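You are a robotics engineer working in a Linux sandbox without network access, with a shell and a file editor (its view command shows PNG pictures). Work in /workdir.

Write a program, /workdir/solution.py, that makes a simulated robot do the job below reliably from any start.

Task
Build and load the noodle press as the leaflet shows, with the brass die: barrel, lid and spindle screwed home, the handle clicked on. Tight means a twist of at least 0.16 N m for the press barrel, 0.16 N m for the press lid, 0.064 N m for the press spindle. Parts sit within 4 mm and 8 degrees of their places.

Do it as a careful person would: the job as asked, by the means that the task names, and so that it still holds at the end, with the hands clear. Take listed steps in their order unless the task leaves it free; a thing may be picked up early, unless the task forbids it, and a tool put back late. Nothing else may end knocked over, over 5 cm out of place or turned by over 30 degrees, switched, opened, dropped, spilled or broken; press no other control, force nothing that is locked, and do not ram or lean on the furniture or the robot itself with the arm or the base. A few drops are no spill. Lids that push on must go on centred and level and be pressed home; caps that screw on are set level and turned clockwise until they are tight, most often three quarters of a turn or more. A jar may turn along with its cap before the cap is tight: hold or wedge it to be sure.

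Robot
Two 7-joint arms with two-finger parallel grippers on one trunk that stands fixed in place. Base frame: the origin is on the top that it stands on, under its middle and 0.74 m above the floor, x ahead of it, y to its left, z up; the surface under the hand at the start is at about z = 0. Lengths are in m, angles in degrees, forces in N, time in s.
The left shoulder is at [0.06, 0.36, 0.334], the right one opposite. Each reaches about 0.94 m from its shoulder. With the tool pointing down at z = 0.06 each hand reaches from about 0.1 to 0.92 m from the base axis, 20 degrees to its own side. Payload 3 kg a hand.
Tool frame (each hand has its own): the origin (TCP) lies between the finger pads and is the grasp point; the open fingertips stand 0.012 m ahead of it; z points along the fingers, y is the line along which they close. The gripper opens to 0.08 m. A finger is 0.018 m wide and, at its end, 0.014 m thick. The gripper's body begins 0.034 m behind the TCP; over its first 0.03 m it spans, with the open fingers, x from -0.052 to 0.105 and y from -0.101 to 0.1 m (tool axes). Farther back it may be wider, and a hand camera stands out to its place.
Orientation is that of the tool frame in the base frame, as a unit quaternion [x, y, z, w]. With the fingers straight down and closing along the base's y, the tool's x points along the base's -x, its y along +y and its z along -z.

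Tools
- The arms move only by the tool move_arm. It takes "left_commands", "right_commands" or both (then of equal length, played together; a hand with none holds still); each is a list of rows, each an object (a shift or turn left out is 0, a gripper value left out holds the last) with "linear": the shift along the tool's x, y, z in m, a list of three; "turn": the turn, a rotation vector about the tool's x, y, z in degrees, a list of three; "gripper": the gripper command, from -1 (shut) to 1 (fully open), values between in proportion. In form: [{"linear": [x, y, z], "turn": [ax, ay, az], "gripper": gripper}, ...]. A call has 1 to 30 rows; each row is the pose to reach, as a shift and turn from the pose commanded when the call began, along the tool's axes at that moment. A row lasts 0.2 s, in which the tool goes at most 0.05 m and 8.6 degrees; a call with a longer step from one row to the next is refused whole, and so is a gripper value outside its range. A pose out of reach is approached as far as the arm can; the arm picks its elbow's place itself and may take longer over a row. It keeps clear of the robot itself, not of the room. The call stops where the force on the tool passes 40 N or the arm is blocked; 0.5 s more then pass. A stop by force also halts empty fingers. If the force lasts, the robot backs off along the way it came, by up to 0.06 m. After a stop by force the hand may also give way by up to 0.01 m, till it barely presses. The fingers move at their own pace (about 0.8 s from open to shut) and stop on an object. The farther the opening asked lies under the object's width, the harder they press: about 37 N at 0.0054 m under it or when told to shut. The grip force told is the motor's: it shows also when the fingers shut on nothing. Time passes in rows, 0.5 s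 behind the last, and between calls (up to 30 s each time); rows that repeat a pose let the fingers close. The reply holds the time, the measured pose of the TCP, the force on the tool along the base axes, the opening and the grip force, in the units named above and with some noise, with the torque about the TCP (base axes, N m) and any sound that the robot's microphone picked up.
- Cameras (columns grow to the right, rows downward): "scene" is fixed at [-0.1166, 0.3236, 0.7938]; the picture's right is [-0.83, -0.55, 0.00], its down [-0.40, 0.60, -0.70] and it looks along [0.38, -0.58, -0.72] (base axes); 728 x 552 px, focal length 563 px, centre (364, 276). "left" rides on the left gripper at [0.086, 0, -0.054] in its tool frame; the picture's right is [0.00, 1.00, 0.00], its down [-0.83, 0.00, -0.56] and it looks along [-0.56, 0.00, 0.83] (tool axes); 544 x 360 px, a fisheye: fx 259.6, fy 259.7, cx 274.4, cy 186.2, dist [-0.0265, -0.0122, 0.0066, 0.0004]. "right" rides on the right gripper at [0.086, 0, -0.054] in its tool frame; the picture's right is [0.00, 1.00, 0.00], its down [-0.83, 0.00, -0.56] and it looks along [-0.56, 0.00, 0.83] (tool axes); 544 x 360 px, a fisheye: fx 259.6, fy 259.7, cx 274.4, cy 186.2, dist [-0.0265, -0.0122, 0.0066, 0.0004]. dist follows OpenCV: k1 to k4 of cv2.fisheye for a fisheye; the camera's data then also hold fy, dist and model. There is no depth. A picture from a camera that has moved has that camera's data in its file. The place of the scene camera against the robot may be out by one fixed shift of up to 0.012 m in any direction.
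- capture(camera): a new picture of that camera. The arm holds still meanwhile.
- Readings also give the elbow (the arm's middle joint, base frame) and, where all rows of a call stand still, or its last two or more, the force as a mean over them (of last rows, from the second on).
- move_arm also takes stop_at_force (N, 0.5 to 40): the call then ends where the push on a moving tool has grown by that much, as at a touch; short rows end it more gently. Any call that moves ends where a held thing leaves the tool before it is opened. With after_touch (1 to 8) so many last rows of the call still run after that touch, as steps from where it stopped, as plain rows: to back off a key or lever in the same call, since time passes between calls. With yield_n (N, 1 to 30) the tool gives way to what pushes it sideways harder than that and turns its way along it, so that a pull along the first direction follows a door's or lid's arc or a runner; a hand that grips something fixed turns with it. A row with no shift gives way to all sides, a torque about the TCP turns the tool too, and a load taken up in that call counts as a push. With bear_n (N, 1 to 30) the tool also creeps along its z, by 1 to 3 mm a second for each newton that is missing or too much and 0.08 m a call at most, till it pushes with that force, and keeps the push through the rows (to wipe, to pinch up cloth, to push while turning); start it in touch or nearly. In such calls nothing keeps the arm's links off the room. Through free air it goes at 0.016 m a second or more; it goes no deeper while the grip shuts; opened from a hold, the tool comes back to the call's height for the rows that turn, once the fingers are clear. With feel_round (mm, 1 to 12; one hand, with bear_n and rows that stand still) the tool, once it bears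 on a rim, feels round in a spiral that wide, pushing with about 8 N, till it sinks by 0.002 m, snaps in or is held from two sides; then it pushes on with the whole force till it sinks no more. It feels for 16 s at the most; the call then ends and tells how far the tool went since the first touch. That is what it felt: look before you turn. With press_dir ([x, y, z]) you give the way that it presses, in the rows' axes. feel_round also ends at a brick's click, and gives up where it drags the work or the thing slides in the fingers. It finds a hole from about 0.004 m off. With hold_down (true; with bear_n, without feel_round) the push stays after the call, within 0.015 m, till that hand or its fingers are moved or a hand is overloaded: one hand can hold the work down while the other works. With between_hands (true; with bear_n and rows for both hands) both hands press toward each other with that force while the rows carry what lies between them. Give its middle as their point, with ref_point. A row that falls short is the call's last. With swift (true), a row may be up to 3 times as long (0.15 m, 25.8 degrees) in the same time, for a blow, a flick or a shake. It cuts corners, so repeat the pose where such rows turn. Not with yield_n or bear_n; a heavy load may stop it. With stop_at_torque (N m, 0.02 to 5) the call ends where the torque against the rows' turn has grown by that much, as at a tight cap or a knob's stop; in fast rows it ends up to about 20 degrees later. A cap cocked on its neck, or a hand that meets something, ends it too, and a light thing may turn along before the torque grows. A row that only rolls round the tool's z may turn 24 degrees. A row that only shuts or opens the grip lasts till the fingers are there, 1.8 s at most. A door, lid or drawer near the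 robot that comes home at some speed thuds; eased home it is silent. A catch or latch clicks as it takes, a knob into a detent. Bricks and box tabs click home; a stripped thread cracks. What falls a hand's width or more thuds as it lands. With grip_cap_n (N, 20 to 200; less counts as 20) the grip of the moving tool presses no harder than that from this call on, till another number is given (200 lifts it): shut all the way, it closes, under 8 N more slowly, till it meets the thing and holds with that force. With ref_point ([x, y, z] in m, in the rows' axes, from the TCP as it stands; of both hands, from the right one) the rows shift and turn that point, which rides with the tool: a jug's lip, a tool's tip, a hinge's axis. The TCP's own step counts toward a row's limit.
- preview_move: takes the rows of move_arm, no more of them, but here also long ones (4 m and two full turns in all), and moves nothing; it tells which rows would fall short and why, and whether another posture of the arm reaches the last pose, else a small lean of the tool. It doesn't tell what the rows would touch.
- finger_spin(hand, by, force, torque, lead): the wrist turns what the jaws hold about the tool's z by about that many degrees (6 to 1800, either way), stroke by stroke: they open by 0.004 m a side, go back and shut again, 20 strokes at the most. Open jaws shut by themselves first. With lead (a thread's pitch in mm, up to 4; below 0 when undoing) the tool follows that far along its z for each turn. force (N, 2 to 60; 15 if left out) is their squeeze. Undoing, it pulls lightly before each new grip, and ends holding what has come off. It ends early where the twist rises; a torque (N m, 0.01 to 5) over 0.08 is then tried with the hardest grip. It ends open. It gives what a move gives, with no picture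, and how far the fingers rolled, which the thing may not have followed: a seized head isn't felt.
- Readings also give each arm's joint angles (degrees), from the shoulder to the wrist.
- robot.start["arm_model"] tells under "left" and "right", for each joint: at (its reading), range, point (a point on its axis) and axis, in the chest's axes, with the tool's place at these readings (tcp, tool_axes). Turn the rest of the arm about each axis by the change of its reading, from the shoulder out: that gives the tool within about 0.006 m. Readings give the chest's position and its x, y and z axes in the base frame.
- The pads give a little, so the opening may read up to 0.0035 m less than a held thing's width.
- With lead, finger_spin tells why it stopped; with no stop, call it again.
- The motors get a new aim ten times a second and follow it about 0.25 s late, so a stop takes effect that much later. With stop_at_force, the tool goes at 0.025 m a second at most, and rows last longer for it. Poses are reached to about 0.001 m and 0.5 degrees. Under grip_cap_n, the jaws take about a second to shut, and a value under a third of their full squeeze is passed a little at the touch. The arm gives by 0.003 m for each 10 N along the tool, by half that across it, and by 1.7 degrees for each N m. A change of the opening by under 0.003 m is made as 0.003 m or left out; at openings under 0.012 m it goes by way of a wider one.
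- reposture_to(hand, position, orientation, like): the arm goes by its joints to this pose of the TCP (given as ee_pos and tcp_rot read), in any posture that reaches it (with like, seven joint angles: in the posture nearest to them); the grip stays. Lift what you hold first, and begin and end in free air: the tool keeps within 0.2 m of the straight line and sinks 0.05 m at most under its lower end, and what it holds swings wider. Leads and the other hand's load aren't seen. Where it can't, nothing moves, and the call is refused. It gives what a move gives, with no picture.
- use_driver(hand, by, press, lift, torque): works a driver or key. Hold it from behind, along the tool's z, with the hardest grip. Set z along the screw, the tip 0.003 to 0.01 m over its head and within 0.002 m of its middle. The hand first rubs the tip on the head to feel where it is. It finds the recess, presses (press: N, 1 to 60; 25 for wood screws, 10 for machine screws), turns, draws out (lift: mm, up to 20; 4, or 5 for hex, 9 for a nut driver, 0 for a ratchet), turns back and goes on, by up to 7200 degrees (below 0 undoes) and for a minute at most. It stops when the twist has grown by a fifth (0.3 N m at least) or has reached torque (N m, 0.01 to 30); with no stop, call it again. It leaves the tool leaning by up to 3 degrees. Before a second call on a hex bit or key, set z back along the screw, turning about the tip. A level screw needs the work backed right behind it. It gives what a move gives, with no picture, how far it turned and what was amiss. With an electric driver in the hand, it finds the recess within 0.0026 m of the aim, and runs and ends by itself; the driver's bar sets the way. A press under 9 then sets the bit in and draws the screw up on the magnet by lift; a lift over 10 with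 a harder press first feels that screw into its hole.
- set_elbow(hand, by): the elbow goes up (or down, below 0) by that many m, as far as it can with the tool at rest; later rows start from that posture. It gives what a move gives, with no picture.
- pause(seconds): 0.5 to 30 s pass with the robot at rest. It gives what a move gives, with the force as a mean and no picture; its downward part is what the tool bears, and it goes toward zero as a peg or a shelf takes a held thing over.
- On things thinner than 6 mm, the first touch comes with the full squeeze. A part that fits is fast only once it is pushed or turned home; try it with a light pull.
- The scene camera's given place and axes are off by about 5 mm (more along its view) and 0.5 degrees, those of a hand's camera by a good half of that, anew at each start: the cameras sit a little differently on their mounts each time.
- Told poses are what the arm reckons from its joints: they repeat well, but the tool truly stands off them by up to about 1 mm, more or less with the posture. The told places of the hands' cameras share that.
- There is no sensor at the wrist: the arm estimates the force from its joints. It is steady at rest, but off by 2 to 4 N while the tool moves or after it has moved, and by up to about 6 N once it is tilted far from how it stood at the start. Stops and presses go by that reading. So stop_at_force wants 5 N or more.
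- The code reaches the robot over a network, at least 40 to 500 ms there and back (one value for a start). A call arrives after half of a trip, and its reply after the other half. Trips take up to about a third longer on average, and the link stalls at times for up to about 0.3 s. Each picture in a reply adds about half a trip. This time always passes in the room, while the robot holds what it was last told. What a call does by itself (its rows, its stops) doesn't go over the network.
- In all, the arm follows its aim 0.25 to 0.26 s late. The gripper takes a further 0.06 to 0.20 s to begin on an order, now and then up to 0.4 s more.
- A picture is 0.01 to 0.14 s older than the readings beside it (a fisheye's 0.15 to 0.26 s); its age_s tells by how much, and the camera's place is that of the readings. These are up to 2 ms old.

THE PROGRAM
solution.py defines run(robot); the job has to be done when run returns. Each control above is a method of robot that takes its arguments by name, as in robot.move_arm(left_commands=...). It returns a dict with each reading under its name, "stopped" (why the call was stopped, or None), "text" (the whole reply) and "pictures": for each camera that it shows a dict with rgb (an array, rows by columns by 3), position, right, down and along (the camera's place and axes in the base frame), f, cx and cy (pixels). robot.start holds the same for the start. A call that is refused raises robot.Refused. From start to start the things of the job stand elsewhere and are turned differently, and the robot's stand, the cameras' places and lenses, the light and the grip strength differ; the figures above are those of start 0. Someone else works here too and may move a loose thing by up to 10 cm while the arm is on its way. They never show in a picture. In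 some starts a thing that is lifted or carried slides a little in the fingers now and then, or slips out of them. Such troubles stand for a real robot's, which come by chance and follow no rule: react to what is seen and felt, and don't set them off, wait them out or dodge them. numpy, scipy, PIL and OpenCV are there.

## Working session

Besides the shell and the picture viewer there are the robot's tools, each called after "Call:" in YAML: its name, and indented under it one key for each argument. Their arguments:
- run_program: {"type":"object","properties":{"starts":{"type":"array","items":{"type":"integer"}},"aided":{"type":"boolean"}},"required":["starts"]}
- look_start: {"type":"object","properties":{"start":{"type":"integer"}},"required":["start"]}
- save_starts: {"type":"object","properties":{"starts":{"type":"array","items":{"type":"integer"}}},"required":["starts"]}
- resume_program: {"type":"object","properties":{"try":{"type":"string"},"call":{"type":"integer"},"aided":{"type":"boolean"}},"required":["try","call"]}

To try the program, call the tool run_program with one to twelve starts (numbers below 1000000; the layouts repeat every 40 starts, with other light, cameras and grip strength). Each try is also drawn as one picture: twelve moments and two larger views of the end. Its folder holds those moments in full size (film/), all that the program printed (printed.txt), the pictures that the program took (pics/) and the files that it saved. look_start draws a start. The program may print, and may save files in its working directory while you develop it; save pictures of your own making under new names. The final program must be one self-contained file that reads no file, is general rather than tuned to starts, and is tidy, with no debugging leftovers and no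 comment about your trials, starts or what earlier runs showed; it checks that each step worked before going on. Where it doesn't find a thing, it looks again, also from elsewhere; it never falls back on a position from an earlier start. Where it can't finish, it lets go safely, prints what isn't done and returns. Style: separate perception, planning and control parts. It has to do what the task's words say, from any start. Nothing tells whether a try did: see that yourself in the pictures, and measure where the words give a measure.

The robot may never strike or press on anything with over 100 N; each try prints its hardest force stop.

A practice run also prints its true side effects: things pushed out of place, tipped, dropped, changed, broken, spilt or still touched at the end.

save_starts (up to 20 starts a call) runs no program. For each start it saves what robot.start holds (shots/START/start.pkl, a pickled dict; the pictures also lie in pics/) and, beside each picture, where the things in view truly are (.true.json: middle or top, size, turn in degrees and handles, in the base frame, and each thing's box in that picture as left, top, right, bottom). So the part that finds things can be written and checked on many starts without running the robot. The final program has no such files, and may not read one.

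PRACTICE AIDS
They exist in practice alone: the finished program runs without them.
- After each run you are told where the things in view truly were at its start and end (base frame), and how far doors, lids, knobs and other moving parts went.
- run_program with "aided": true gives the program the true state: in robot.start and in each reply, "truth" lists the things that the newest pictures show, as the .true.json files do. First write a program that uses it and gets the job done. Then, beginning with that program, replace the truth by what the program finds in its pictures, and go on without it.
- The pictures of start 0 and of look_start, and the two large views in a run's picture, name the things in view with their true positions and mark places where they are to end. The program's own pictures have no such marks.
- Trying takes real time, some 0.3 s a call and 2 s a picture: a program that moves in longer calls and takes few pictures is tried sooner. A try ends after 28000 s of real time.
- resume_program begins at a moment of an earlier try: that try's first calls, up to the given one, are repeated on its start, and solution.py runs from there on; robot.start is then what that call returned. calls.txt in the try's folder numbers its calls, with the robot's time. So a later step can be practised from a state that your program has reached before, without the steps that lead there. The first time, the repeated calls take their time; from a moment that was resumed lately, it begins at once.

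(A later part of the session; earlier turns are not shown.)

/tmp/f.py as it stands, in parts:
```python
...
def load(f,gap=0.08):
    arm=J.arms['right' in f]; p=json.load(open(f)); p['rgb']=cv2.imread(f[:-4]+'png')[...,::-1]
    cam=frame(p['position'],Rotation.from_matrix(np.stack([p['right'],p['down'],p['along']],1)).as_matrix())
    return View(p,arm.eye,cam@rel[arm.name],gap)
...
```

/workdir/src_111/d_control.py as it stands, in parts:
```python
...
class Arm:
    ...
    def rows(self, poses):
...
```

```bash
cd /workdir && cat > dev/inside.py <<'EOF'
import sys,glob,json,cv2,numpy as np
run=sys.argv[1]; rows=[]
for d in sorted(glob.glob('/workdir/runs/%s_start*'%run)):
    fs=sorted(glob.glob(d+'/pics/*.json'),key=lambda f:int(f.split('/')[-1].split('_')[0]))
    fs=[f for f in fs if 'true' not in f and 'scene' not in f][2:]
    P=[json.load(open(f)) for f in fs]
    def tcp(p):
        r,dn,a=(np.array(p[k]) for k in('right','down','along')); x=-.83*dn-.56*a; z=-.56*dn+.83*a
        return np.array(p['position'])-.086*x+.054*z, z
    t,z=tcp(P[-1]); axis=(t+z*(0.25-t[2])/z[2])[:2]; tiles=[]
    for f,p in list(zip(fs,P))[17:]:
        t,z=tcp(p)
        if np.linalg.norm(t[:2]-axis)>0.03: continue
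        v=np.array([*axis,min(max(t[2]-0.07,0.075),0.25)])-p['position']; c=np.array([v@p[k] for k in('right','down','along')])
        th=np.arccos(c[2]/np.linalg.norm(c)); u=c[:2]/np.linalg.norm(c[:2])*th*p['f']+(p['cx'],p['cy'])
        im=cv2.getRectSubPix(cv2.imread(f[:-4]+'png'),(170,170),tuple(map(float,u))); tiles.append(cv2.resize(im,(104,104)))
    tiles=(tiles+[np.zeros((104,104,3),np.uint8)]*17)[:17]; row=np.hstack(tiles); cv2.putText(row,d.split('start')[-1],(2,14),0,.5,(0,255,255),2); rows.append(row)
cv2.imwrite('/workdir/v/a.png',np.vstack(rows))
EOF
python3 dev/inside.py 111
```

```text
(no output)
```

View /workdir/v/a.png

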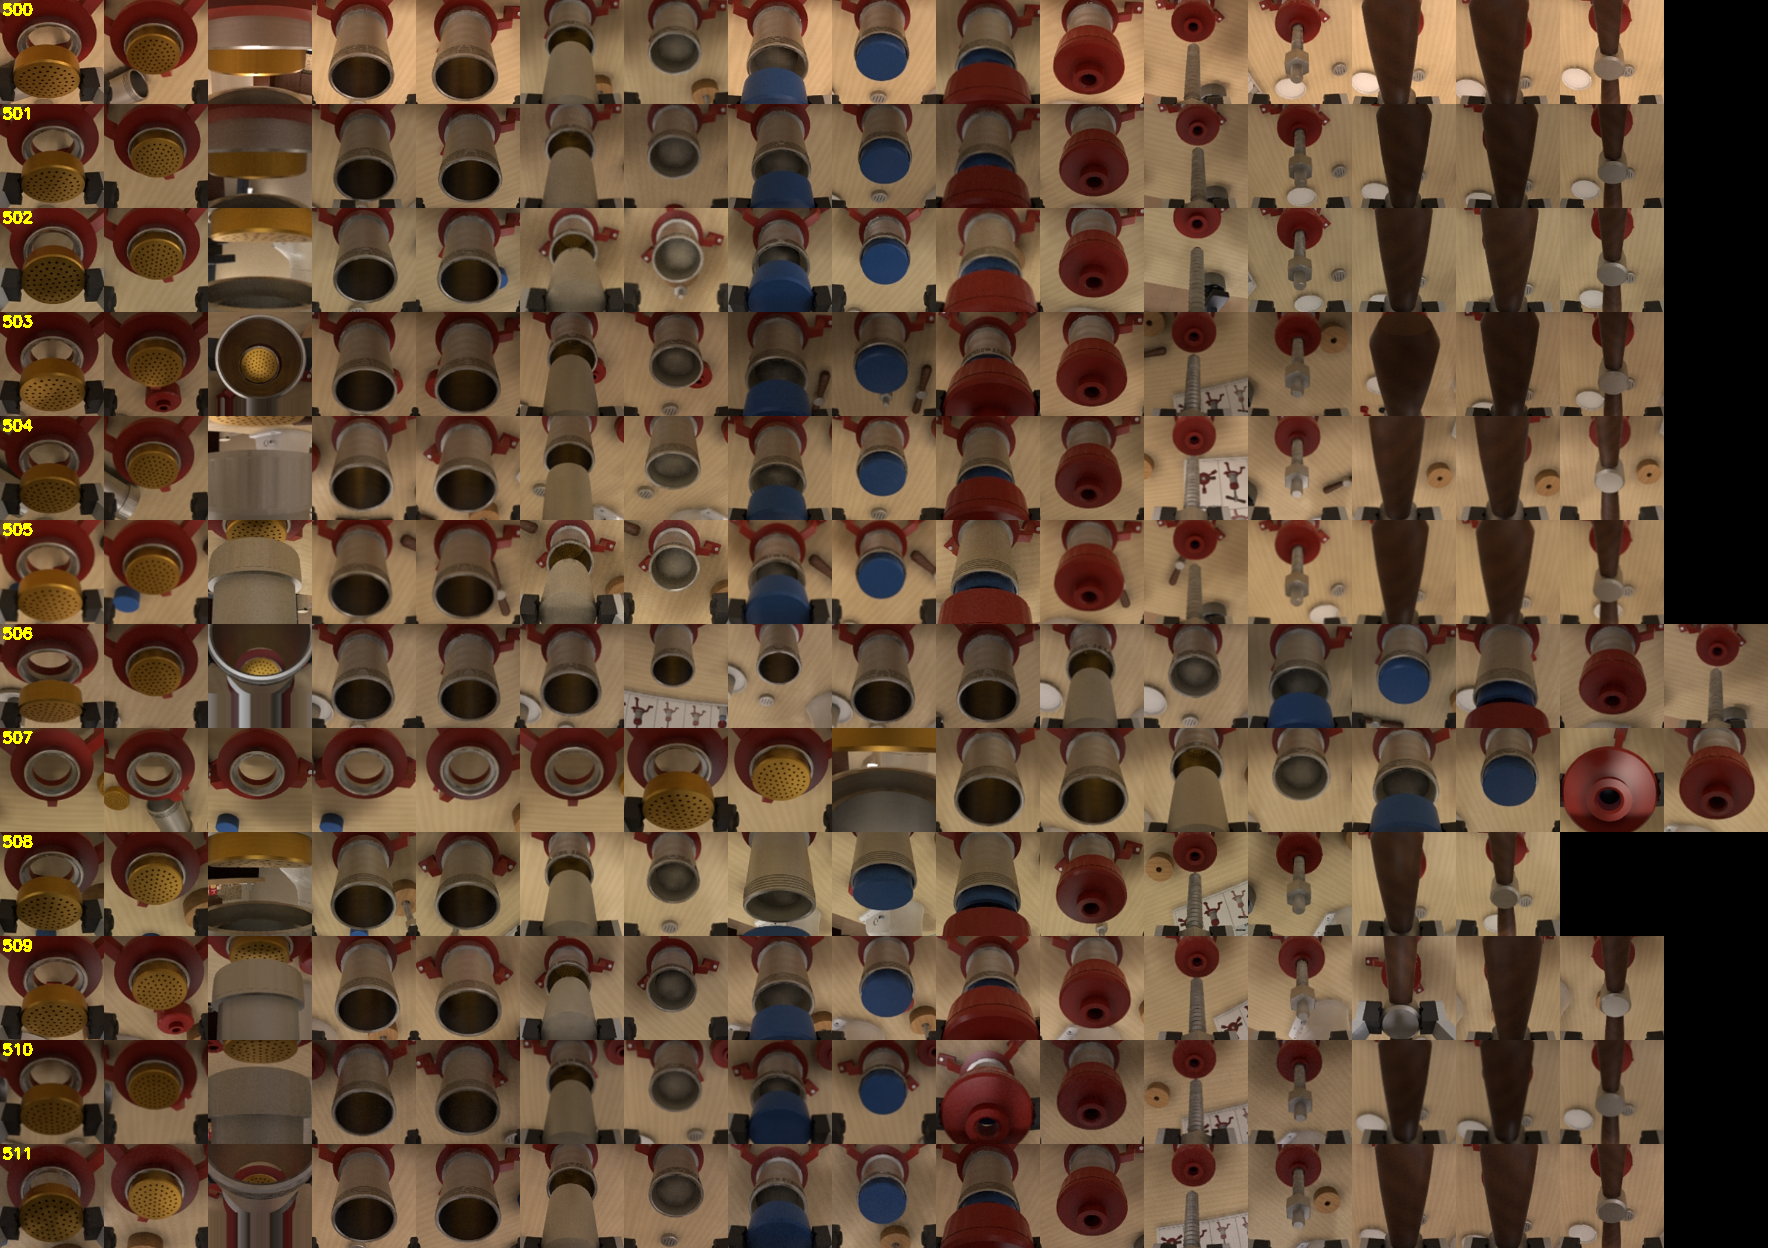

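Call:
run_program:
  starts: [512,513,514,515,516,517,518,519,520,521,522,523]

```text
start 512: the program ran to its end; ended at 1026 s after 386 calls; force stops 0; side effects: none; picture: runs/112_start512/film.png
truly, at the start (base frame, m): brass vermicelli die middle [0.408, 0.222, 0.007], turned 20.0 degrees; rice dough roll middle [0.39, 0.431, 0.034], turned 94.0 degrees; press piston middle [0.194, 0.058, 0.012], turned -31.0 degrees; press barrel middle [0.221, 0.253, 0.027], turned -12.0 degrees; press lid middle [0.4, 0.098, 0.019], turned -159.0 degrees; press spindle middle [0.399, -0.014, 0.056], turned -62.0 degrees; press handle middle [0.221, -0.21, 0.012], turned 22.0 degrees; leaflet middle [0.676, 0.172, 0.133], turned -89.0 degrees; dough saucer middle [0.39, 0.431, 0.007], turned 94.0 degrees
truly, at the end (base frame, m): press barrel middle [0.31, 0.14, 0.108], turned -30.0 degrees; press lid middle [0.31, 0.14, 0.162], turned 155.0 degrees; press spindle middle [0.31, 0.14, 0.217], turned 45.0 degrees; press handle middle [0.31, 0.14, 0.264], turned 90.0 degrees
Trying again, as the die slipped out of the fingers.
Trying again, as the dough slipped out of the fingers.
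The press is built and loaded.

start 513: the program ran to its end; ended at 1033 s after 400 calls; force stops 0; side effects: none; picture: runs/112_start513/film.png
truly, at the start (base frame, m): brass vermicelli die middle [0.465, 0.077, 0.007], turned 81.0 degrees; rice dough roll middle [0.4, 0.285, 0.034], turned 81.0 degrees; press piston middle [0.24, 0.045, 0.012], turned 3.0 degrees; press barrel middle [0.245, -0.062, 0.027], turned 54.0 degrees; press lid middle [0.457, -0.222, 0.019], turned -169.0 degrees; press spindle middle [0.406, -0.12, 0.056], turned -59.0 degrees; press handle middle [0.256, -0.498, 0.012], turned 10.0 degrees; leaflet middle [0.636, -0.084, 0.133], turned -84.0 degrees; spindle block middle [0.406, -0.12, 0.015], turned 121.0 degrees
truly, at the end (base frame, m): press barrel middle [0.31, -0.06, 0.108], turned 60.0 degrees; press lid middle [0.31, -0.06, 0.162], turned -153.0 degrees; press spindle middle [0.31, -0.06, 0.217], turned 134.0 degrees; press handle middle [0.31, -0.06, 0.264], turned 91.0 degrees
The press is built and loaded.

start 514: the program ran to its end; ended at 945 s after 410 calls; force stops 0; side effects: none; picture: runs/112_start514/film.png
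truly, at the start (base frame, m): brass vermicelli die middle [0.129, 0.0, 0.007], turned -9.0 degrees; rice dough roll middle [0.426, 0.37, 0.034], turned 96.0 degrees; press piston middle [0.47, 0.148, 0.012], turned -106.0 degrees; press barrel middle [0.431, 0.244, 0.027], turned -159.0 degrees; press lid middle [0.221, -0.131, 0.019], turned -12.0 degrees; press spindle middle [0.42, -0.007, 0.056], turned -74.0 degrees; press handle middle [0.414, -0.153, 0.012], turned -152.0 degrees; leaflet middle [0.637, 0.145, 0.133], turned -97.0 degrees; dough saucer middle [0.426, 0.37, 0.007], turned 96.0 degrees; spindle block middle [0.42, -0.007, 0.015], turned 106.0 degrees
truly, at the end (base frame, m): press barrel middle [0.31, 0.14, 0.108], turned -14.0 degrees; press lid middle [0.31, 0.14, 0.162], turned 18.0 degrees; press spindle middle [0.31, 0.14, 0.217], turned 46.0 degrees; press handle middle [0.31, 0.14, 0.264], turned -89.0 degrees
Trying again, as the handle slipped out of the fingers.
Trying again, as the fingers did not get hold of the handle.
The press is built and loaded.

start 515: the program ran to its end; ended at 792 s after 321 calls; force stops 0; side effects: none; picture: runs/112_start515/film.png
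truly, at the start (base frame, m): brass vermicelli die middle [0.172, 0.069, 0.007], turned -179.0 degrees; rice dough roll middle [0.403, 0.146, 0.034], turned 110.0 degrees; press piston middle [0.325, -0.238, 0.012], turned -41.0 degrees; press barrel middle [0.185, -0.12, 0.027], turned 116.0 degrees; press lid middle [0.445, -0.239, 0.019], turned 142.0 degrees; press spindle middle [0.401, -0.343, 0.056], turned -68.0 degrees; press handle middle [0.348, -0.484, 0.012], turned 126.0 degrees; leaflet middle [0.618, -0.085, 0.133], turned -93.0 degrees; spindle block middle [0.401, -0.343, 0.015], turned 112.0 degrees; dough saucer middle [0.403, 0.146, 0.007], turned 110.0 degrees; steel ribbon die middle [0.26, 0.08, 0.007], turned -90.0 degrees
truly, at the end (base frame, m): press barrel middle [0.31, -0.16, 0.108], turned -30.0 degrees; press lid middle [0.31, -0.16, 0.162], turned 6.0 degrees; press spindle middle [0.31, -0.16, 0.217], turned 0.0 degrees; press handle middle [0.31, -0.16, 0.264], turned -90.0 degrees
The press is built and loaded.

start 516: the program ran to its end; ended at 896 s after 349 calls; force stops 0; side effects: none; picture: runs/112_start516/film.png
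truly, at the start (base frame, m): brass vermicelli die middle [0.345, 0.291, 0.007], turned 154.0 degrees; rice dough roll middle [0.337, 0.429, 0.034], turned 107.0 degrees; press barrel middle [0.416, 0.062, 0.027], turned -95.0 degrees; press lid middle [0.436, -0.103, 0.019], turned 18.0 degrees; press spindle middle [0.332, -0.097, 0.056], turned -86.0 degrees; press handle middle [0.331, -0.283, 0.012], turned -157.0 degrees; leaflet middle [0.599, 0.055, 0.133], turned -93.0 degrees; spindle block middle [0.332, -0.097, 0.015], turned 94.0 degrees
truly, at the end (base frame, m): press lid middle [0.26, 0.09, 0.162], turned 92.0 degrees; press handle middle [0.26, 0.09, 0.264], turned -90.0 degrees
Trying again, as the fingers did not get hold of the die.
The press is built and loaded.

start 517: the program ran to its end; ended at 833 s after 322 calls; force stops 0; side effects: none; picture: runs/112_start517/film.png
truly, at the start (base frame, m): brass vermicelli die middle [0.225, 0.072, 0.007], turned -167.0 degrees; rice dough roll middle [0.367, 0.361, 0.034], turned 84.0 degrees; press piston middle [0.437, -0.238, 0.012], turned 107.0 degrees; press barrel middle [0.367, 0.235, 0.027], turned 130.0 degrees; press lid middle [0.26, -0.159, 0.019], turned -2.0 degrees; press spindle middle [0.384, -0.018, 0.056], turned -62.0 degrees; press handle middle [0.443, 0.093, 0.012], turned 157.0 degrees; leaflet middle [0.665, 0.082, 0.133], turned -90.0 degrees; spindle block middle [0.384, -0.018, 0.015], turned 118.0 degrees; dough saucer middle [0.367, 0.361, 0.007], turned 84.0 degrees
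truly, at the end (base frame, m): press barrel middle [0.31, 0.14, 0.108], turned -45.0 degrees; press lid middle [0.31, 0.14, 0.162], turned 26.0 degrees; press spindle middle [0.31, 0.14, 0.217], turned 44.0 degrees; press handle middle [0.31, 0.14, 0.264], turned 91.0 degrees
The press is built and loaded.

start 518: the program ran to its end; ended at 950 s after 399 calls; force stops 0; side effects: none; picture: runs/112_start518/film.png
truly, at the start (base frame, m): brass vermicelli die middle [0.379, 0.108, 0.007], turned 129.0 degrees; rice dough roll middle [0.415, 0.276, 0.034], turned 109.0 degrees; press piston middle [0.274, -0.167, 0.012], turned 76.0 degrees; press barrel middle [0.192, 0.079, 0.027], turned -50.0 degrees; press lid middle [0.079, -0.109, 0.019], turned 132.0 degrees; press spindle middle [0.44, 0.009, 0.056], turned -74.0 degrees; press handle middle [0.446, -0.156, 0.012], turned -69.0 degrees; leaflet middle [0.652, 0.162, 0.133], turned -91.0 degrees; spindle block middle [0.44, 0.009, 0.015], turned 106.0 degrees; dough saucer middle [0.415, 0.276, 0.007], turned 109.0 degrees; steel ribbon die middle [0.26, 0.28, 0.007], turned -90.0 degrees
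truly, at the end (base frame, m): press barrel middle [0.31, 0.04, 0.108], turned 75.0 degrees; press lid middle [0.31, 0.04, 0.162], turned -108.0 degrees; press spindle middle [0.31, 0.04, 0.217], turned -31.0 degrees; press handle middle [0.31, 0.04, 0.264], turned 91.0 degrees
Trying again, as the die slipped out of the fingers.
Trying again, as the fingers did not get hold of the piston.
Trying again, as the handle slipped out of the fingers.
The press is built and loaded.

start 519: the program ran to its end; ended at 786 s after 327 calls; force stops 0; side effects: none; picture: runs/112_start519/film.png
truly, at the start (base frame, m): brass vermicelli die middle [0.393, 0.216, 0.007], turned -84.0 degrees; rice dough roll middle [0.392, 0.432, 0.034], turned 68.0 degrees; press piston middle [0.393, 0.064, 0.012], turned -9.0 degrees; press barrel middle [0.47, 0.308, 0.027], turned -179.0 degrees; press lid middle [0.18, -0.043, 0.019], turned 113.0 degrees; press spindle middle [0.383, -0.043, 0.056], turned -83.0 degrees; press handle middle [0.502, -0.252, 0.012], turned -102.0 degrees; leaflet middle [0.659, 0.196, 0.133], turned -92.0 degrees; spindle block middle [0.383, -0.042, 0.015], turned 97.0 degrees; dough saucer middle [0.392, 0.432, 0.007], turned 68.0 degrees
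truly, at the end (base frame, m): rice dough roll middle [0.311, 0.139, 0.111], turned 8.0 degrees; press piston middle [0.31, 0.14, 0.153], turned -37.0 degrees; press barrel middle [0.31, 0.14, 0.108], turned -21.0 degrees; press lid middle [0.31, 0.14, 0.162], turned 98.0 degrees; press spindle middle [0.31, 0.14, 0.217], turned 44.0 degrees; press handle middle [0.31, 0.14, 0.264], turned -90.0 degrees
The press is built and loaded.

start 520: the program ran to its end; ended at 874 s after 331 calls; force stops 0; side effects: none; picture: runs/112_start520/film.png
truly, at the start (base frame, m): brass vermicelli die middle [0.134, 0.054, 0.007], turned -128.0 degrees; rice dough roll middle [0.38, 0.066, 0.034], turned 111.0 degrees; press piston middle [0.14, -0.108, 0.012], turned 167.0 degrees; press barrel middle [0.367, -0.062, 0.027], turned 86.0 degrees; press lid middle [0.225, -0.331, 0.019], turned 156.0 degrees; press spindle middle [0.353, -0.299, 0.056], turned -58.0 degrees; press handle middle [0.439, -0.402, 0.012], turned 172.0 degrees; leaflet middle [0.583, -0.124, 0.133], turned -91.0 degrees; spindle block middle [0.353, -0.299, 0.015], turned 122.0 degrees; dough saucer middle [0.38, 0.066, 0.007], turned 111.0 degrees; steel ribbon die middle [0.26, 0.08, 0.007], turned -90.0 degrees
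truly, at the end (base frame, m): press barrel middle [0.31, -0.16, 0.108], turned 30.0 degrees; press lid middle [0.31, -0.16, 0.162], turned -85.0 degrees; press spindle middle [0.31, -0.16, 0.217], turned -44.0 degrees; press handle middle [0.31, -0.16, 0.264], turned -90.0 degrees
The press is built and loaded.

start 521: the program ran to its end; ended at 865 s after 318 calls; force stops 0; side effects: none; picture: runs/112_start521/film.png
truly, at the start (base frame, m): brass vermicelli die middle [0.235, -0.04, 0.007], turned 38.0 degrees; rice dough roll middle [0.373, 0.428, 0.034], turned 103.0 degrees; press piston middle [0.448, -0.112, 0.012], turned -172.0 degrees; press barrel middle [0.345, 0.285, 0.027], turned -50.0 degrees; press lid middle [0.471, 0.045, 0.019], turned 99.0 degrees; press spindle middle [0.347, 0.014, 0.056], turned -95.0 degrees; press handle middle [0.265, -0.148, 0.012], turned 149.0 degrees; leaflet middle [0.641, 0.077, 0.133], turned -92.0 degrees; spindle block middle [0.347, 0.014, 0.015], turned 85.0 degrees; dough saucer middle [0.373, 0.428, 0.007], turned 103.0 degrees; steel ribbon die middle [0.26, 0.38, 0.007], turned -90.0 degrees
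truly, at the end (base frame, m): press barrel middle [0.31, 0.14, 0.108], turned 15.0 degrees; press lid middle [0.31, 0.14, 0.162], turned -156.0 degrees; press spindle middle [0.31, 0.14, 0.217], turned -21.0 degrees; press handle middle [0.31, 0.14, 0.264], turned 90.0 degrees
The press is built and loaded.

start 522: the program ran to its end; ended at 839 s after 365 calls; force stops 0; side effects: none; picture: runs/112_start522/film.png
truly, at the start (base frame, m): brass vermicelli die middle [0.143, 0.004, 0.007], turned 14.0 degrees; rice dough roll middle [0.385, 0.087, 0.034], turned 114.0 degrees; press piston middle [0.414, -0.145, 0.012], turned 98.0 degrees; press barrel middle [0.406, -0.041, 0.027], turned -6.0 degrees; press lid middle [0.229, -0.487, 0.019], turned -57.0 degrees; press spindle middle [0.273, -0.292, 0.056], turned -99.0 degrees; press handle middle [0.43, -0.586, 0.012], turned 145.0 degrees; leaflet middle [0.593, -0.138, 0.133], turned -96.0 degrees; spindle block middle [0.273, -0.292, 0.015], turned 81.0 degrees; dough saucer middle [0.385, 0.087, 0.007], turned 114.0 degrees
truly, at the end (base frame, m): press barrel middle [0.26, -0.16, 0.108], turned 30.0 degrees; press lid middle [0.26, -0.16, 0.162], turned 37.0 degrees; press spindle middle [0.26, -0.16, 0.217], turned 0.0 degrees; press handle middle [0.26, -0.16, 0.264], turned -90.0 degrees
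Trying again, as the die slipped out of the fingers.
Trying again, as the fingers did not get hold of the piston.
The press is built and loaded.

start 523: the program ran to its end; ended at 1035 s after 460 calls; force stops 0; side effects: none; picture: runs/112_start523/film.png
truly, at the start (base frame, m): brass vermicelli die middle [0.555, 0.202, 0.007], turned 120.0 degrees; rice dough roll middle [0.354, 0.221, 0.034], turned 100.0 degrees; press piston middle [0.391, -0.322, 0.012], turned 59.0 degrees; press barrel middle [0.196, -0.201, 0.027], turned 166.0 degrees; press lid middle [0.344, 0.032, 0.019], turned -91.0 degrees; press spindle middle [0.356, -0.193, 0.056], turned -87.0 degrees; press handle middle [0.228, -0.313, 0.012], turned -16.0 degrees; leaflet middle [0.593, -0.128, 0.133], turned -86.0 degrees; spindle block middle [0.356, -0.193, 0.015], turned 93.0 degrees; dough saucer middle [0.354, 0.221, 0.007], turned 100.0 degrees
truly, at the end (base frame, m): press barrel middle [0.31, -0.06, 0.108], turned 59.0 degrees; press lid middle [0.31, -0.06, 0.162], turned 45.0 degrees; press spindle middle [0.31, -0.06, 0.217], turned 15.0 degrees; press handle middle [0.31, -0.06, 0.264], turned 90.0 degrees
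Trying again, as the lid slipped out of the fingers.
Trying again, as the handle slipped out of the fingers.
The press is built and loaded.
```

```bash
cd /workdir && sed -i 's/tiles=(tiles+\[np.zeros((104,104,3),np.uint8)\]\*17)\[:17\]/tiles=(tiles[-17:]+[np.zeros((104,104,3),np.uint8)]*17)[:17]/' dev/inside.py && python3 dev/inside.py 112
```

```text
(no output)
```

View /workdir/v/a.png

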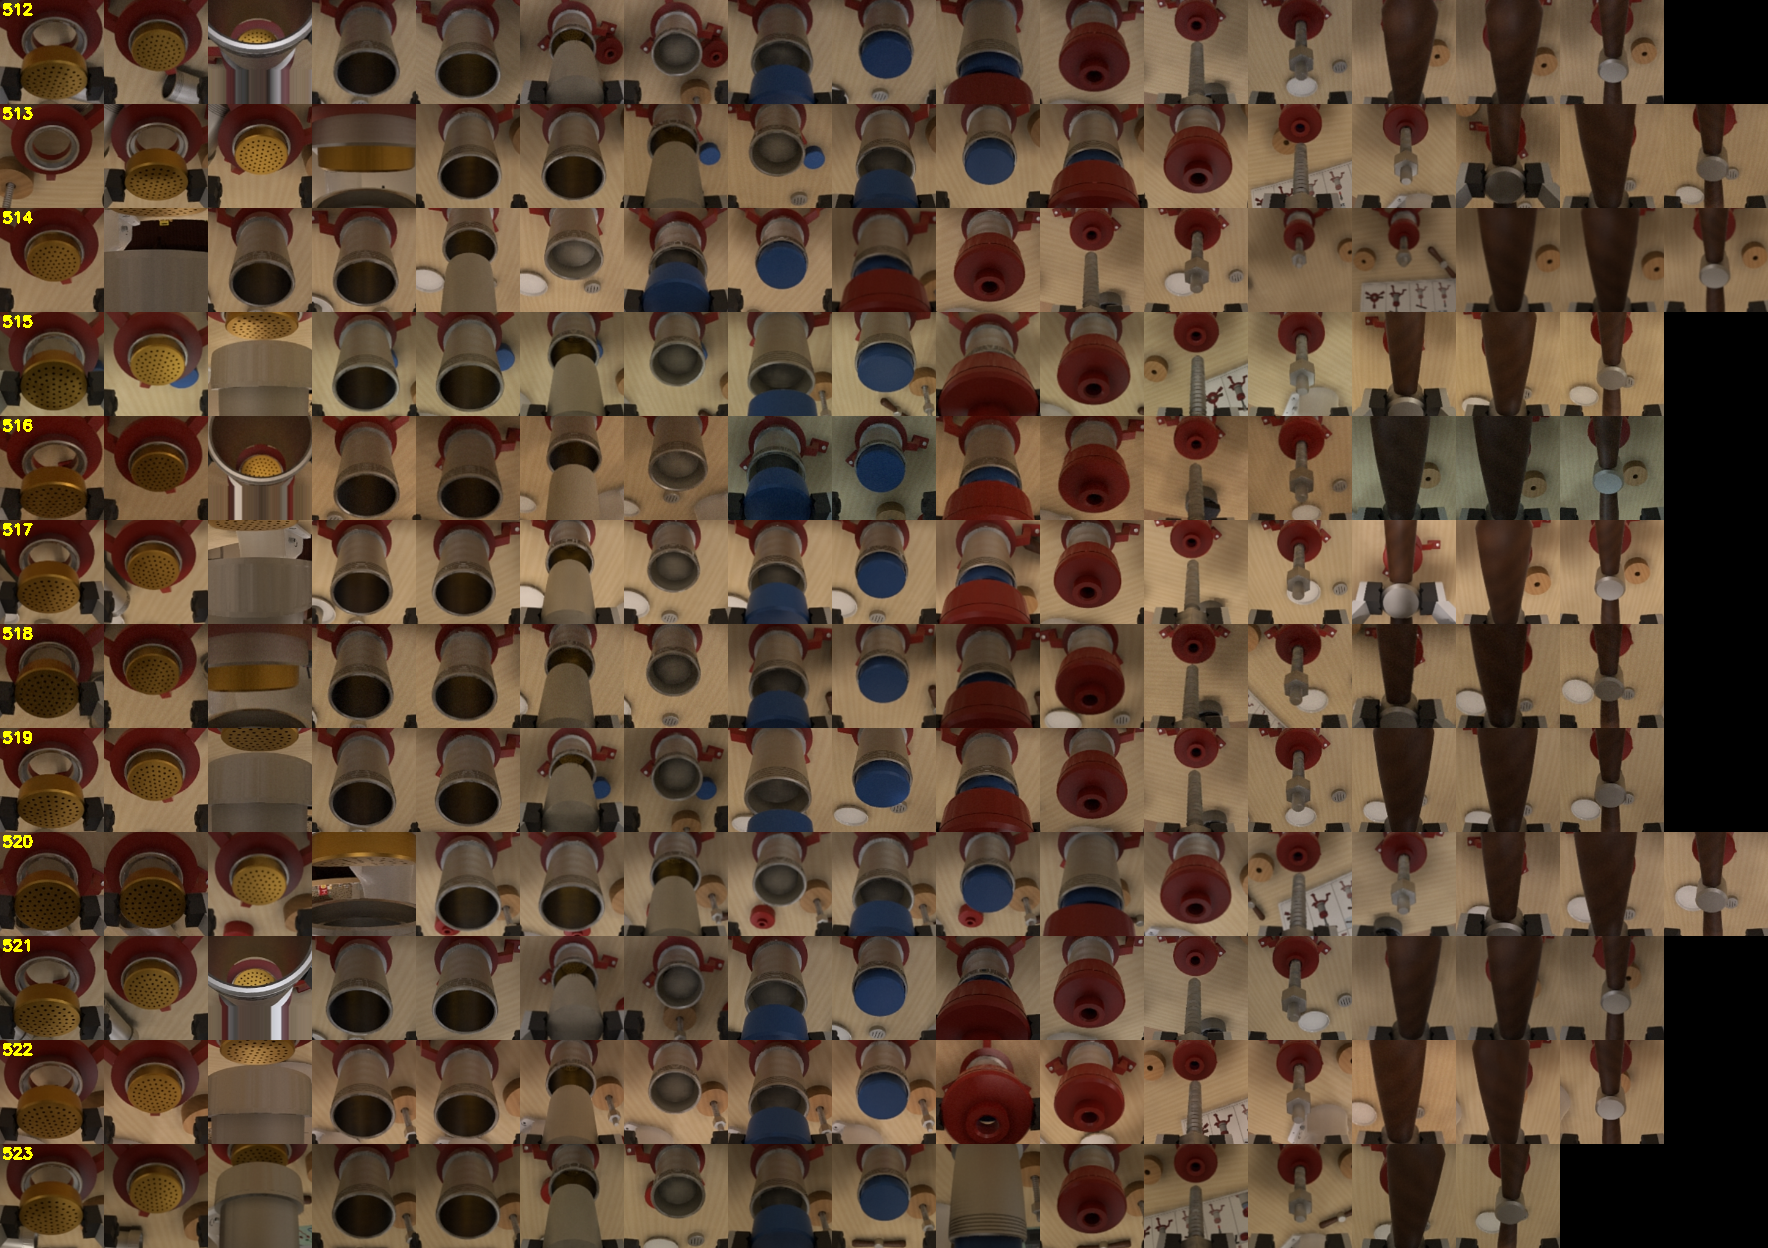

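Call:
run_program:
  starts: [524,525,526,527,528,529,530,531,532,533,534,535]

```text
start 524: the program ran to its end; ended at 864 s after 371 calls; force stops 0; side effects: none; picture: runs/113_start524/film.png
truly, at the start (base frame, m): brass vermicelli die middle [0.483, 0.097, 0.007], turned 103.0 degrees; rice dough roll middle [0.374, 0.305, 0.034], turned 68.0 degrees; press piston middle [0.301, -0.27, 0.012], turned -105.0 degrees; press barrel middle [0.432, -0.093, 0.027], turned 10.0 degrees; press lid middle [0.186, -0.018, 0.019], turned 55.0 degrees; press spindle middle [0.282, -0.142, 0.056], turned -105.0 degrees; press handle middle [0.385, -0.406, 0.012], turned -62.0 degrees; leaflet middle [0.646, -0.098, 0.133], turned -92.0 degrees; spindle block middle [0.282, -0.142, 0.015], turned 75.0 degrees; dough saucer middle [0.374, 0.305, 0.007], turned 68.0 degrees
truly, at the end (base frame, m): press barrel middle [0.31, -0.01, 0.108], turned -45.0 degrees; press lid middle [0.31, -0.01, 0.162], turned -13.0 degrees; press spindle middle [0.31, -0.01, 0.217], turned -44.0 degrees; press handle middle [0.31, -0.01, 0.264], turned -90.0 degrees
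Trying again, as the piston slipped out of the fingers.
The press is built and loaded.

start 525: the program ran to its end; ended at 773 s after 316 calls; force stops 0; side effects: none; picture: runs/113_start525/film.png
truly, at the start (base frame, m): brass vermicelli die middle [0.248, -0.26, 0.007], turned 35.0 degrees; rice dough roll middle [0.355, 0.221, 0.034], turned 95.0 degrees; press piston middle [0.479, -0.155, 0.012], turned 136.0 degrees; press barrel middle [0.476, 0.122, 0.027], turned -55.0 degrees; press lid middle [0.471, 0.005, 0.019], turned 79.0 degrees; press spindle middle [0.374, -0.265, 0.056], turned -126.0 degrees; press handle middle [0.465, -0.402, 0.012], turned 146.0 degrees; leaflet middle [0.648, -0.16, 0.133], turned -91.0 degrees; spindle block middle [0.374, -0.265, 0.015], turned 54.0 degrees
truly, at the end (base frame, m): press barrel middle [0.31, -0.11, 0.108], turned 30.0 degrees; press lid middle [0.31, -0.11, 0.162], turned 18.0 degrees; press spindle middle [0.31, -0.11, 0.217], turned -61.0 degrees; press handle middle [0.31, -0.11, 0.264], turned -89.0 degrees
The press is built and loaded.

start 526: the program ran to its end; ended at 1032 s after 391 calls; force stops 0; side effects: none; picture: runs/113_start526/film.png
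truly, at the start (base frame, m): brass vermicelli die middle [0.4, -0.202, 0.007], turned 161.0 degrees; rice dough roll middle [0.364, 0.228, 0.034], turned 86.0 degrees; press piston middle [0.486, -0.2, 0.012], turned -8.0 degrees; press barrel middle [0.458, -0.044, 0.028], turned 22.0 degrees; press lid middle [0.321, -0.398, 0.019], turned -134.0 degrees; press spindle middle [0.404, -0.287, 0.056], turned -97.0 degrees; press handle middle [0.131, -0.142, 0.012], turned -165.0 degrees; leaflet middle [0.63, -0.138, 0.133], turned -90.0 degrees; spindle block middle [0.404, -0.287, 0.015], turned 83.0 degrees
truly, at the end (base frame, m): press barrel middle [0.31, -0.11, 0.108], turned -17.0 degrees; press lid middle [0.31, -0.11, 0.162], turned -46.0 degrees; press spindle middle [0.31, -0.11, 0.217], turned 0.0 degrees; press handle middle [0.31, -0.11, 0.264], turned -90.0 degrees
Trying again, as the fingers did not get hold of the die.
Trying again, as the die slipped out of the fingers.
The press is built and loaded.

start 527: the program ran to its end; ended at 791 s after 323 calls; force stops 0; side effects: none; picture: runs/113_start527/film.png
truly, at the start (base frame, m): brass vermicelli die middle [0.386, 0.185, 0.007], turned 150.0 degrees; rice dough roll middle [0.433, 0.319, 0.034], turned 101.0 degrees; press piston middle [0.46, -0.082, 0.012], turned 78.0 degrees; press barrel middle [0.421, 0.085, 0.027], turned -123.0 degrees; press lid middle [0.182, 0.016, 0.019], turned -143.0 degrees; press spindle middle [0.364, -0.039, 0.056], turned -94.0 degrees; press handle middle [0.246, -0.138, 0.012], turned -47.0 degrees; leaflet middle [0.653, 0.162, 0.133], turned -88.0 degrees; dough saucer middle [0.433, 0.319, 0.007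], turned 101.0 degrees; steel ribbon die middle [0.26, 0.38, 0.007], turned -90.0 degrees; spindle block middle [0.364, -0.039, 0.015], turned 86.0 degrees
truly, at the end (base frame, m): press barrel middle [0.31, 0.14, 0.108], turned -44.0 degrees; press lid middle [0.31, 0.14, 0.162], turned 157.0 degrees; press spindle middle [0.31, 0.14, 0.217], turned -16.0 degrees; press handle middle [0.31, 0.14, 0.264], turned -90.0 degrees
The press is built and loaded.

start 528: the program ran to its end; ended at 745 s after 317 calls; force stops 0; side effects: none; picture: runs/113_start528/film.png
truly, at the start (base frame, m): brass vermicelli die middle [0.313, -0.268, 0.007], turned -30.0 degrees; rice dough roll middle [0.454, 0.144, 0.034], turned 81.0 degrees; press piston middle [0.453, -0.429, 0.012], turned 105.0 degrees; press barrel middle [0.296, -0.036, 0.03], turned 56.0 degrees; press lid middle [0.222, -0.165, 0.019], turned -20.0 degrees; press spindle middle [0.467, -0.249, 0.056], turned -51.0 degrees; press handle middle [0.199, -0.569, 0.012], turned 32.0 degrees; leaflet middle [0.651, -0.276, 0.133], turned -95.0 degrees; spindle block middle [0.467, -0.249, 0.015], turned 129.0 degrees; dough saucer middle [0.454, 0.144, 0.007], turned 81.0 degrees
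truly, at the end (base frame, m): press barrel middle [0.31, -0.16, 0.108], turned 30.0 degrees; press lid middle [0.31, -0.16, 0.162], turned -80.0 degrees; press spindle middle [0.31, -0.16, 0.217], turned -2.0 degrees; press handle middle [0.31, -0.16, 0.264], turned 91.0 degrees
The press is built and loaded.

start 529: the program ran to its end; ended at 876 s after 324 calls; force stops 0; side effects: none; picture: runs/113_start529/film.png
truly, at the start (base frame, m): brass vermicelli die middle [0.129, 0.139, 0.007], turned 121.0 degrees; rice dough roll middle [0.363, 0.414, 0.034], turned 71.0 degrees; press piston middle [0.127, -0.156, 0.012], turned -6.0 degrees; press barrel middle [0.467, 0.039, 0.027], turned 120.0 degrees; press lid middle [0.471, 0.217, 0.019], turned 144.0 degrees; press spindle middle [0.351, -0.063, 0.056], turned -108.0 degrees; press handle middle [0.149, -0.008, 0.012], turned -10.0 degrees; leaflet middle [0.651, 0.12, 0.133], turned -84.0 degrees; spindle block middle [0.351, -0.063, 0.015], turned 72.0 degrees; gas knob middle [0.475, 0.63, 0.014], turned -135.0 degrees; dough saucer middle [0.363, 0.414, 0.007], turned 71.0 degrees; inner cap middle [0.39, 0.635, 0.007], turned -90.0 degrees; gas knob middle [0.475, 0.705, 0.014], turned -55.0 degrees; steel ribbon die middle [0.26, 0.38, 0.007], turned -90.0 degrees
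truly, at the end (base frame, m): press piston middle [0.31, 0.14, 0.153], turned 153.0 degrees; press barrel middle [0.31, 0.14, 0.108], turned -33.0 degrees; press lid middle [0.31, 0.14, 0.162], turned -106.0 degrees; press spindle middle [0.31, 0.14, 0.217], turned -14.0 degrees; press handle middle [0.31, 0.14, 0.264], turned -90.0 degrees
The press is built and loaded.

start 530: the program ran to its end; ended at 824 s after 333 calls; force stops 0; side effects: none; picture: runs/113_start530/film.png
truly, at the start (base frame, m): brass vermicelli die middle [0.473, 0.425, 0.007], turned -100.0 degrees; rice dough roll middle [0.355, 0.369, 0.034], turned 88.0 degrees; press piston middle [0.307, -0.204, 0.012], turned -96.0 degrees; press barrel middle [0.184, 0.151, 0.027], turned -120.0 degrees; press lid middle [0.483, 0.071, 0.019], turned 75.0 degrees; press spindle middle [0.425, -0.042, 0.056], turned -115.0 degrees; press handle middle [0.197, -0.206, 0.012], turned -120.0 degrees; leaflet middle [0.652, 0.169, 0.133], turned -84.0 degrees; spindle block middle [0.425, -0.042, 0.015], turned 65.0 degrees; dough saucer middle [0.355, 0.369, 0.007], turned 88.0 degrees
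truly, at the end (base frame, m): press barrel middle [0.31, 0.14, 0.108], turned 30.0 degrees; press lid middle [0.31, 0.14, 0.162], turned 164.0 degrees; press spindle middle [0.31, 0.14, 0.217], turned -15.0 degrees; press handle middle [0.31, 0.14, 0.264], turned -91.0 degrees
The press is built and loaded.

start 531: the program ran to its end; ended at 856 s after 350 calls; force stops 0; side effects: none; picture: runs/113_start531/film.png
truly, at the start (base frame, m): brass vermicelli die middle [0.324, -0.09, 0.007], turned 17.0 degrees; rice dough roll middle [0.294, 0.38, 0.034], turned 98.0 degrees; press piston middle [0.175, 0.058, 0.012], turned -28.0 degrees; press barrel middle [0.36, 0.194, 0.027], turned -33.0 degrees; press lid middle [0.125, -0.077, 0.019], turned 109.0 degrees; press spindle middle [0.426, -0.134, 0.056], turned -92.0 degrees; press handle middle [0.116, -0.2, 0.012], turned -162.0 degrees; leaflet middle [0.606, 0.031, 0.133], turned -86.0 degrees; spindle block middle [0.426, -0.134, 0.015], turned 88.0 degrees
truly, at the end (base frame, m): press barrel middle [0.31, 0.04, 0.108], turned 30.0 degrees; press lid middle [0.31, 0.04, 0.162], turned -161.0 degrees; press spindle middle [0.31, 0.04, 0.217], turned 28.0 degrees; press handle middle [0.31, 0.04, 0.264], turned -90.0 degrees
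The press is built and loaded.

start 532: the program ran to its end; ended at 895 s after 372 calls; force stops 0; side effects: none; picture: runs/113_start532/film.png
truly, at the start (base frame, m): brass vermicelli die middle [0.111, 0.122, 0.007], turned -94.0 degrees; rice dough roll middle [0.278, 0.477, 0.034], turned 82.0 degrees; press piston middle [0.119, -0.113, 0.012], turned -5.0 degrees; press barrel middle [0.382, 0.227, 0.027], turned -20.0 degrees; press lid middle [0.332, -0.003, 0.019], turned -162.0 degrees; press spindle middle [0.228, -0.061, 0.056], turned -55.0 degrees; press handle middle [0.347, -0.157, 0.012], turned -96.0 degrees; leaflet middle [0.551, 0.188, 0.133], turned -90.0 degrees
truly, at the end (base frame, m): press piston middle [0.21, 0.14, 0.153], turned 146.0 degrees; press barrel middle [0.21, 0.14, 0.108], turned 30.0 degrees; press lid middle [0.21, 0.14, 0.162], turned 138.0 degrees; press spindle middle [0.21, 0.14, 0.217], turned 100.0 degrees; press handle middle [0.21, 0.14, 0.264], turned -90.0 degrees; brass flame ring middle [0.175, 0.89, 0.008], turned -90.0 degrees
Trying again, as the lid slipped out of the fingers.
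The press is built and loaded.

start 533: the program ran to its end; ended at 849 s after 345 calls; force stops 0; side effects: none; picture: runs/113_start533/film.png
truly, at the start (base frame, m): brass vermicelli die middle [0.286, 0.091, 0.007], turned 99.0 degrees; rice dough roll middle [0.394, 0.238, 0.034], turned 93.0 degrees; press piston middle [0.442, 0.075, 0.012], turned 166.0 degrees; press barrel middle [0.411, -0.113, 0.027], turned 33.0 degrees; press lid middle [0.224, -0.275, 0.019], turned -35.0 degrees; press spindle middle [0.442, -0.246, 0.056], turned -66.0 degrees; press handle middle [0.249, -0.407, 0.012], turned 57.0 degrees; leaflet middle [0.656, -0.12, 0.133], turned -95.0 degrees; spindle block middle [0.442, -0.246, 0.015], turned 114.0 degrees; dough saucer middle [0.394, 0.238, 0.007], turned 93.0 degrees
truly, at the end (base frame, m): press barrel middle [0.31, -0.06, 0.108], turned -165.0 degrees; press lid middle [0.31, -0.06, 0.162], turned -22.0 degrees; press spindle middle [0.31, -0.06, 0.217], turned 15.0 degrees; press handle middle [0.31, -0.06, 0.264], turned 90.0 degrees
The press is built and loaded.

start 534: the program ran to its end; ended at 894 s after 356 calls; force stops 0; side effects: none; picture: runs/113_start534/film.png
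truly, at the start (base frame, m): brass vermicelli die middle [0.231, 0.144, 0.007], turned -165.0 degrees; rice dough roll middle [0.393, 0.082, 0.034], turned 100.0 degrees; press piston middle [0.289, -0.523, 0.012], turned -107.0 degrees; press barrel middle [0.147, -0.207, 0.027], turned -88.0 degrees; press lid middle [0.421, -0.428, 0.019], turned 109.0 degrees; press spindle middle [0.319, -0.388, 0.056], turned -113.0 degrees; press handle middle [0.559, -0.545, 0.012], turned 170.0 degrees; leaflet middle [0.615, -0.077, 0.133], turned -98.0 degrees; spindle block middle [0.319, -0.388, 0.015], turned 67.0 degrees; dough saucer middle [0.393, 0.082, 0.007], turned 100.0 degrees; steel ribbon die middle [0.26, 0.03, 0.007], turned -90.0 degrees
truly, at the end (base frame, m): press barrel middle [0.31, -0.21, 0.108], turned 29.0 degrees; press lid middle [0.31, -0.21, 0.162], turned 137.0 degrees; press spindle middle [0.31, -0.21, 0.217], turned 1.0 degrees; press handle middle [0.31, -0.21, 0.264], turned -89.0 degrees
The press is built and loaded.

start 535: the program ran to its end; ended at 1294 s after 480 calls; force stops 1, the hardest at 40 N; side effects: none; picture: runs/113_start535/film.png
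truly, at the start (base frame, m): brass vermicelli die middle [0.125, 0.023, 0.007], turned 148.0 degrees; rice dough roll middle [0.453, 0.453, 0.034], turned 83.0 degrees; press piston middle [0.146, 0.16, 0.012], turned 67.0 degrees; press barrel middle [0.347, 0.149, 0.027], turned 46.0 degrees; press lid middle [0.272, -0.209, 0.019], turned -61.0 degrees; press spindle middle [0.342, -0.002, 0.056], turned -94.0 degrees; press handle middle [0.377, -0.172, 0.012], turned 74.0 degrees; leaflet middle [0.566, 0.125, 0.133], turned -89.0 degrees; spindle block middle [0.342, -0.002, 0.015], turned 86.0 degrees; dough saucer middle [0.453, 0.453, 0.007], turned 83.0 degrees
truly, at the end (base frame, m): press barrel middle [0.26, 0.19, 0.108], turned -30.0 degrees; press lid middle [0.26, 0.19, 0.162], turned 29.0 degrees; press spindle middle [0.26, 0.19, 0.217], turned -32.0 degrees; press handle middle [0.26, 0.19, 0.264], turned 90.0 degrees
Trying again, as the fingers did not get hold of the die.
Trying again, as the handle slipped out of the fingers.
Trying again, as the handle slipped out of the fingers.
The press is built and loaded.
```

```bash
cd /workdir && sed -i 's/tiles=(tiles\[-17:\]+\[np.zeros((104,104,3),np.uint8)\]\*17)\[:17\]/tiles=(tiles[:16]+tiles[16:][-1:]+[np.zeros((104,104,3),np.uint8)]*17)[:17]/' dev/inside.py && python3 dev/inside.py 113
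```

```text
(no output)
```

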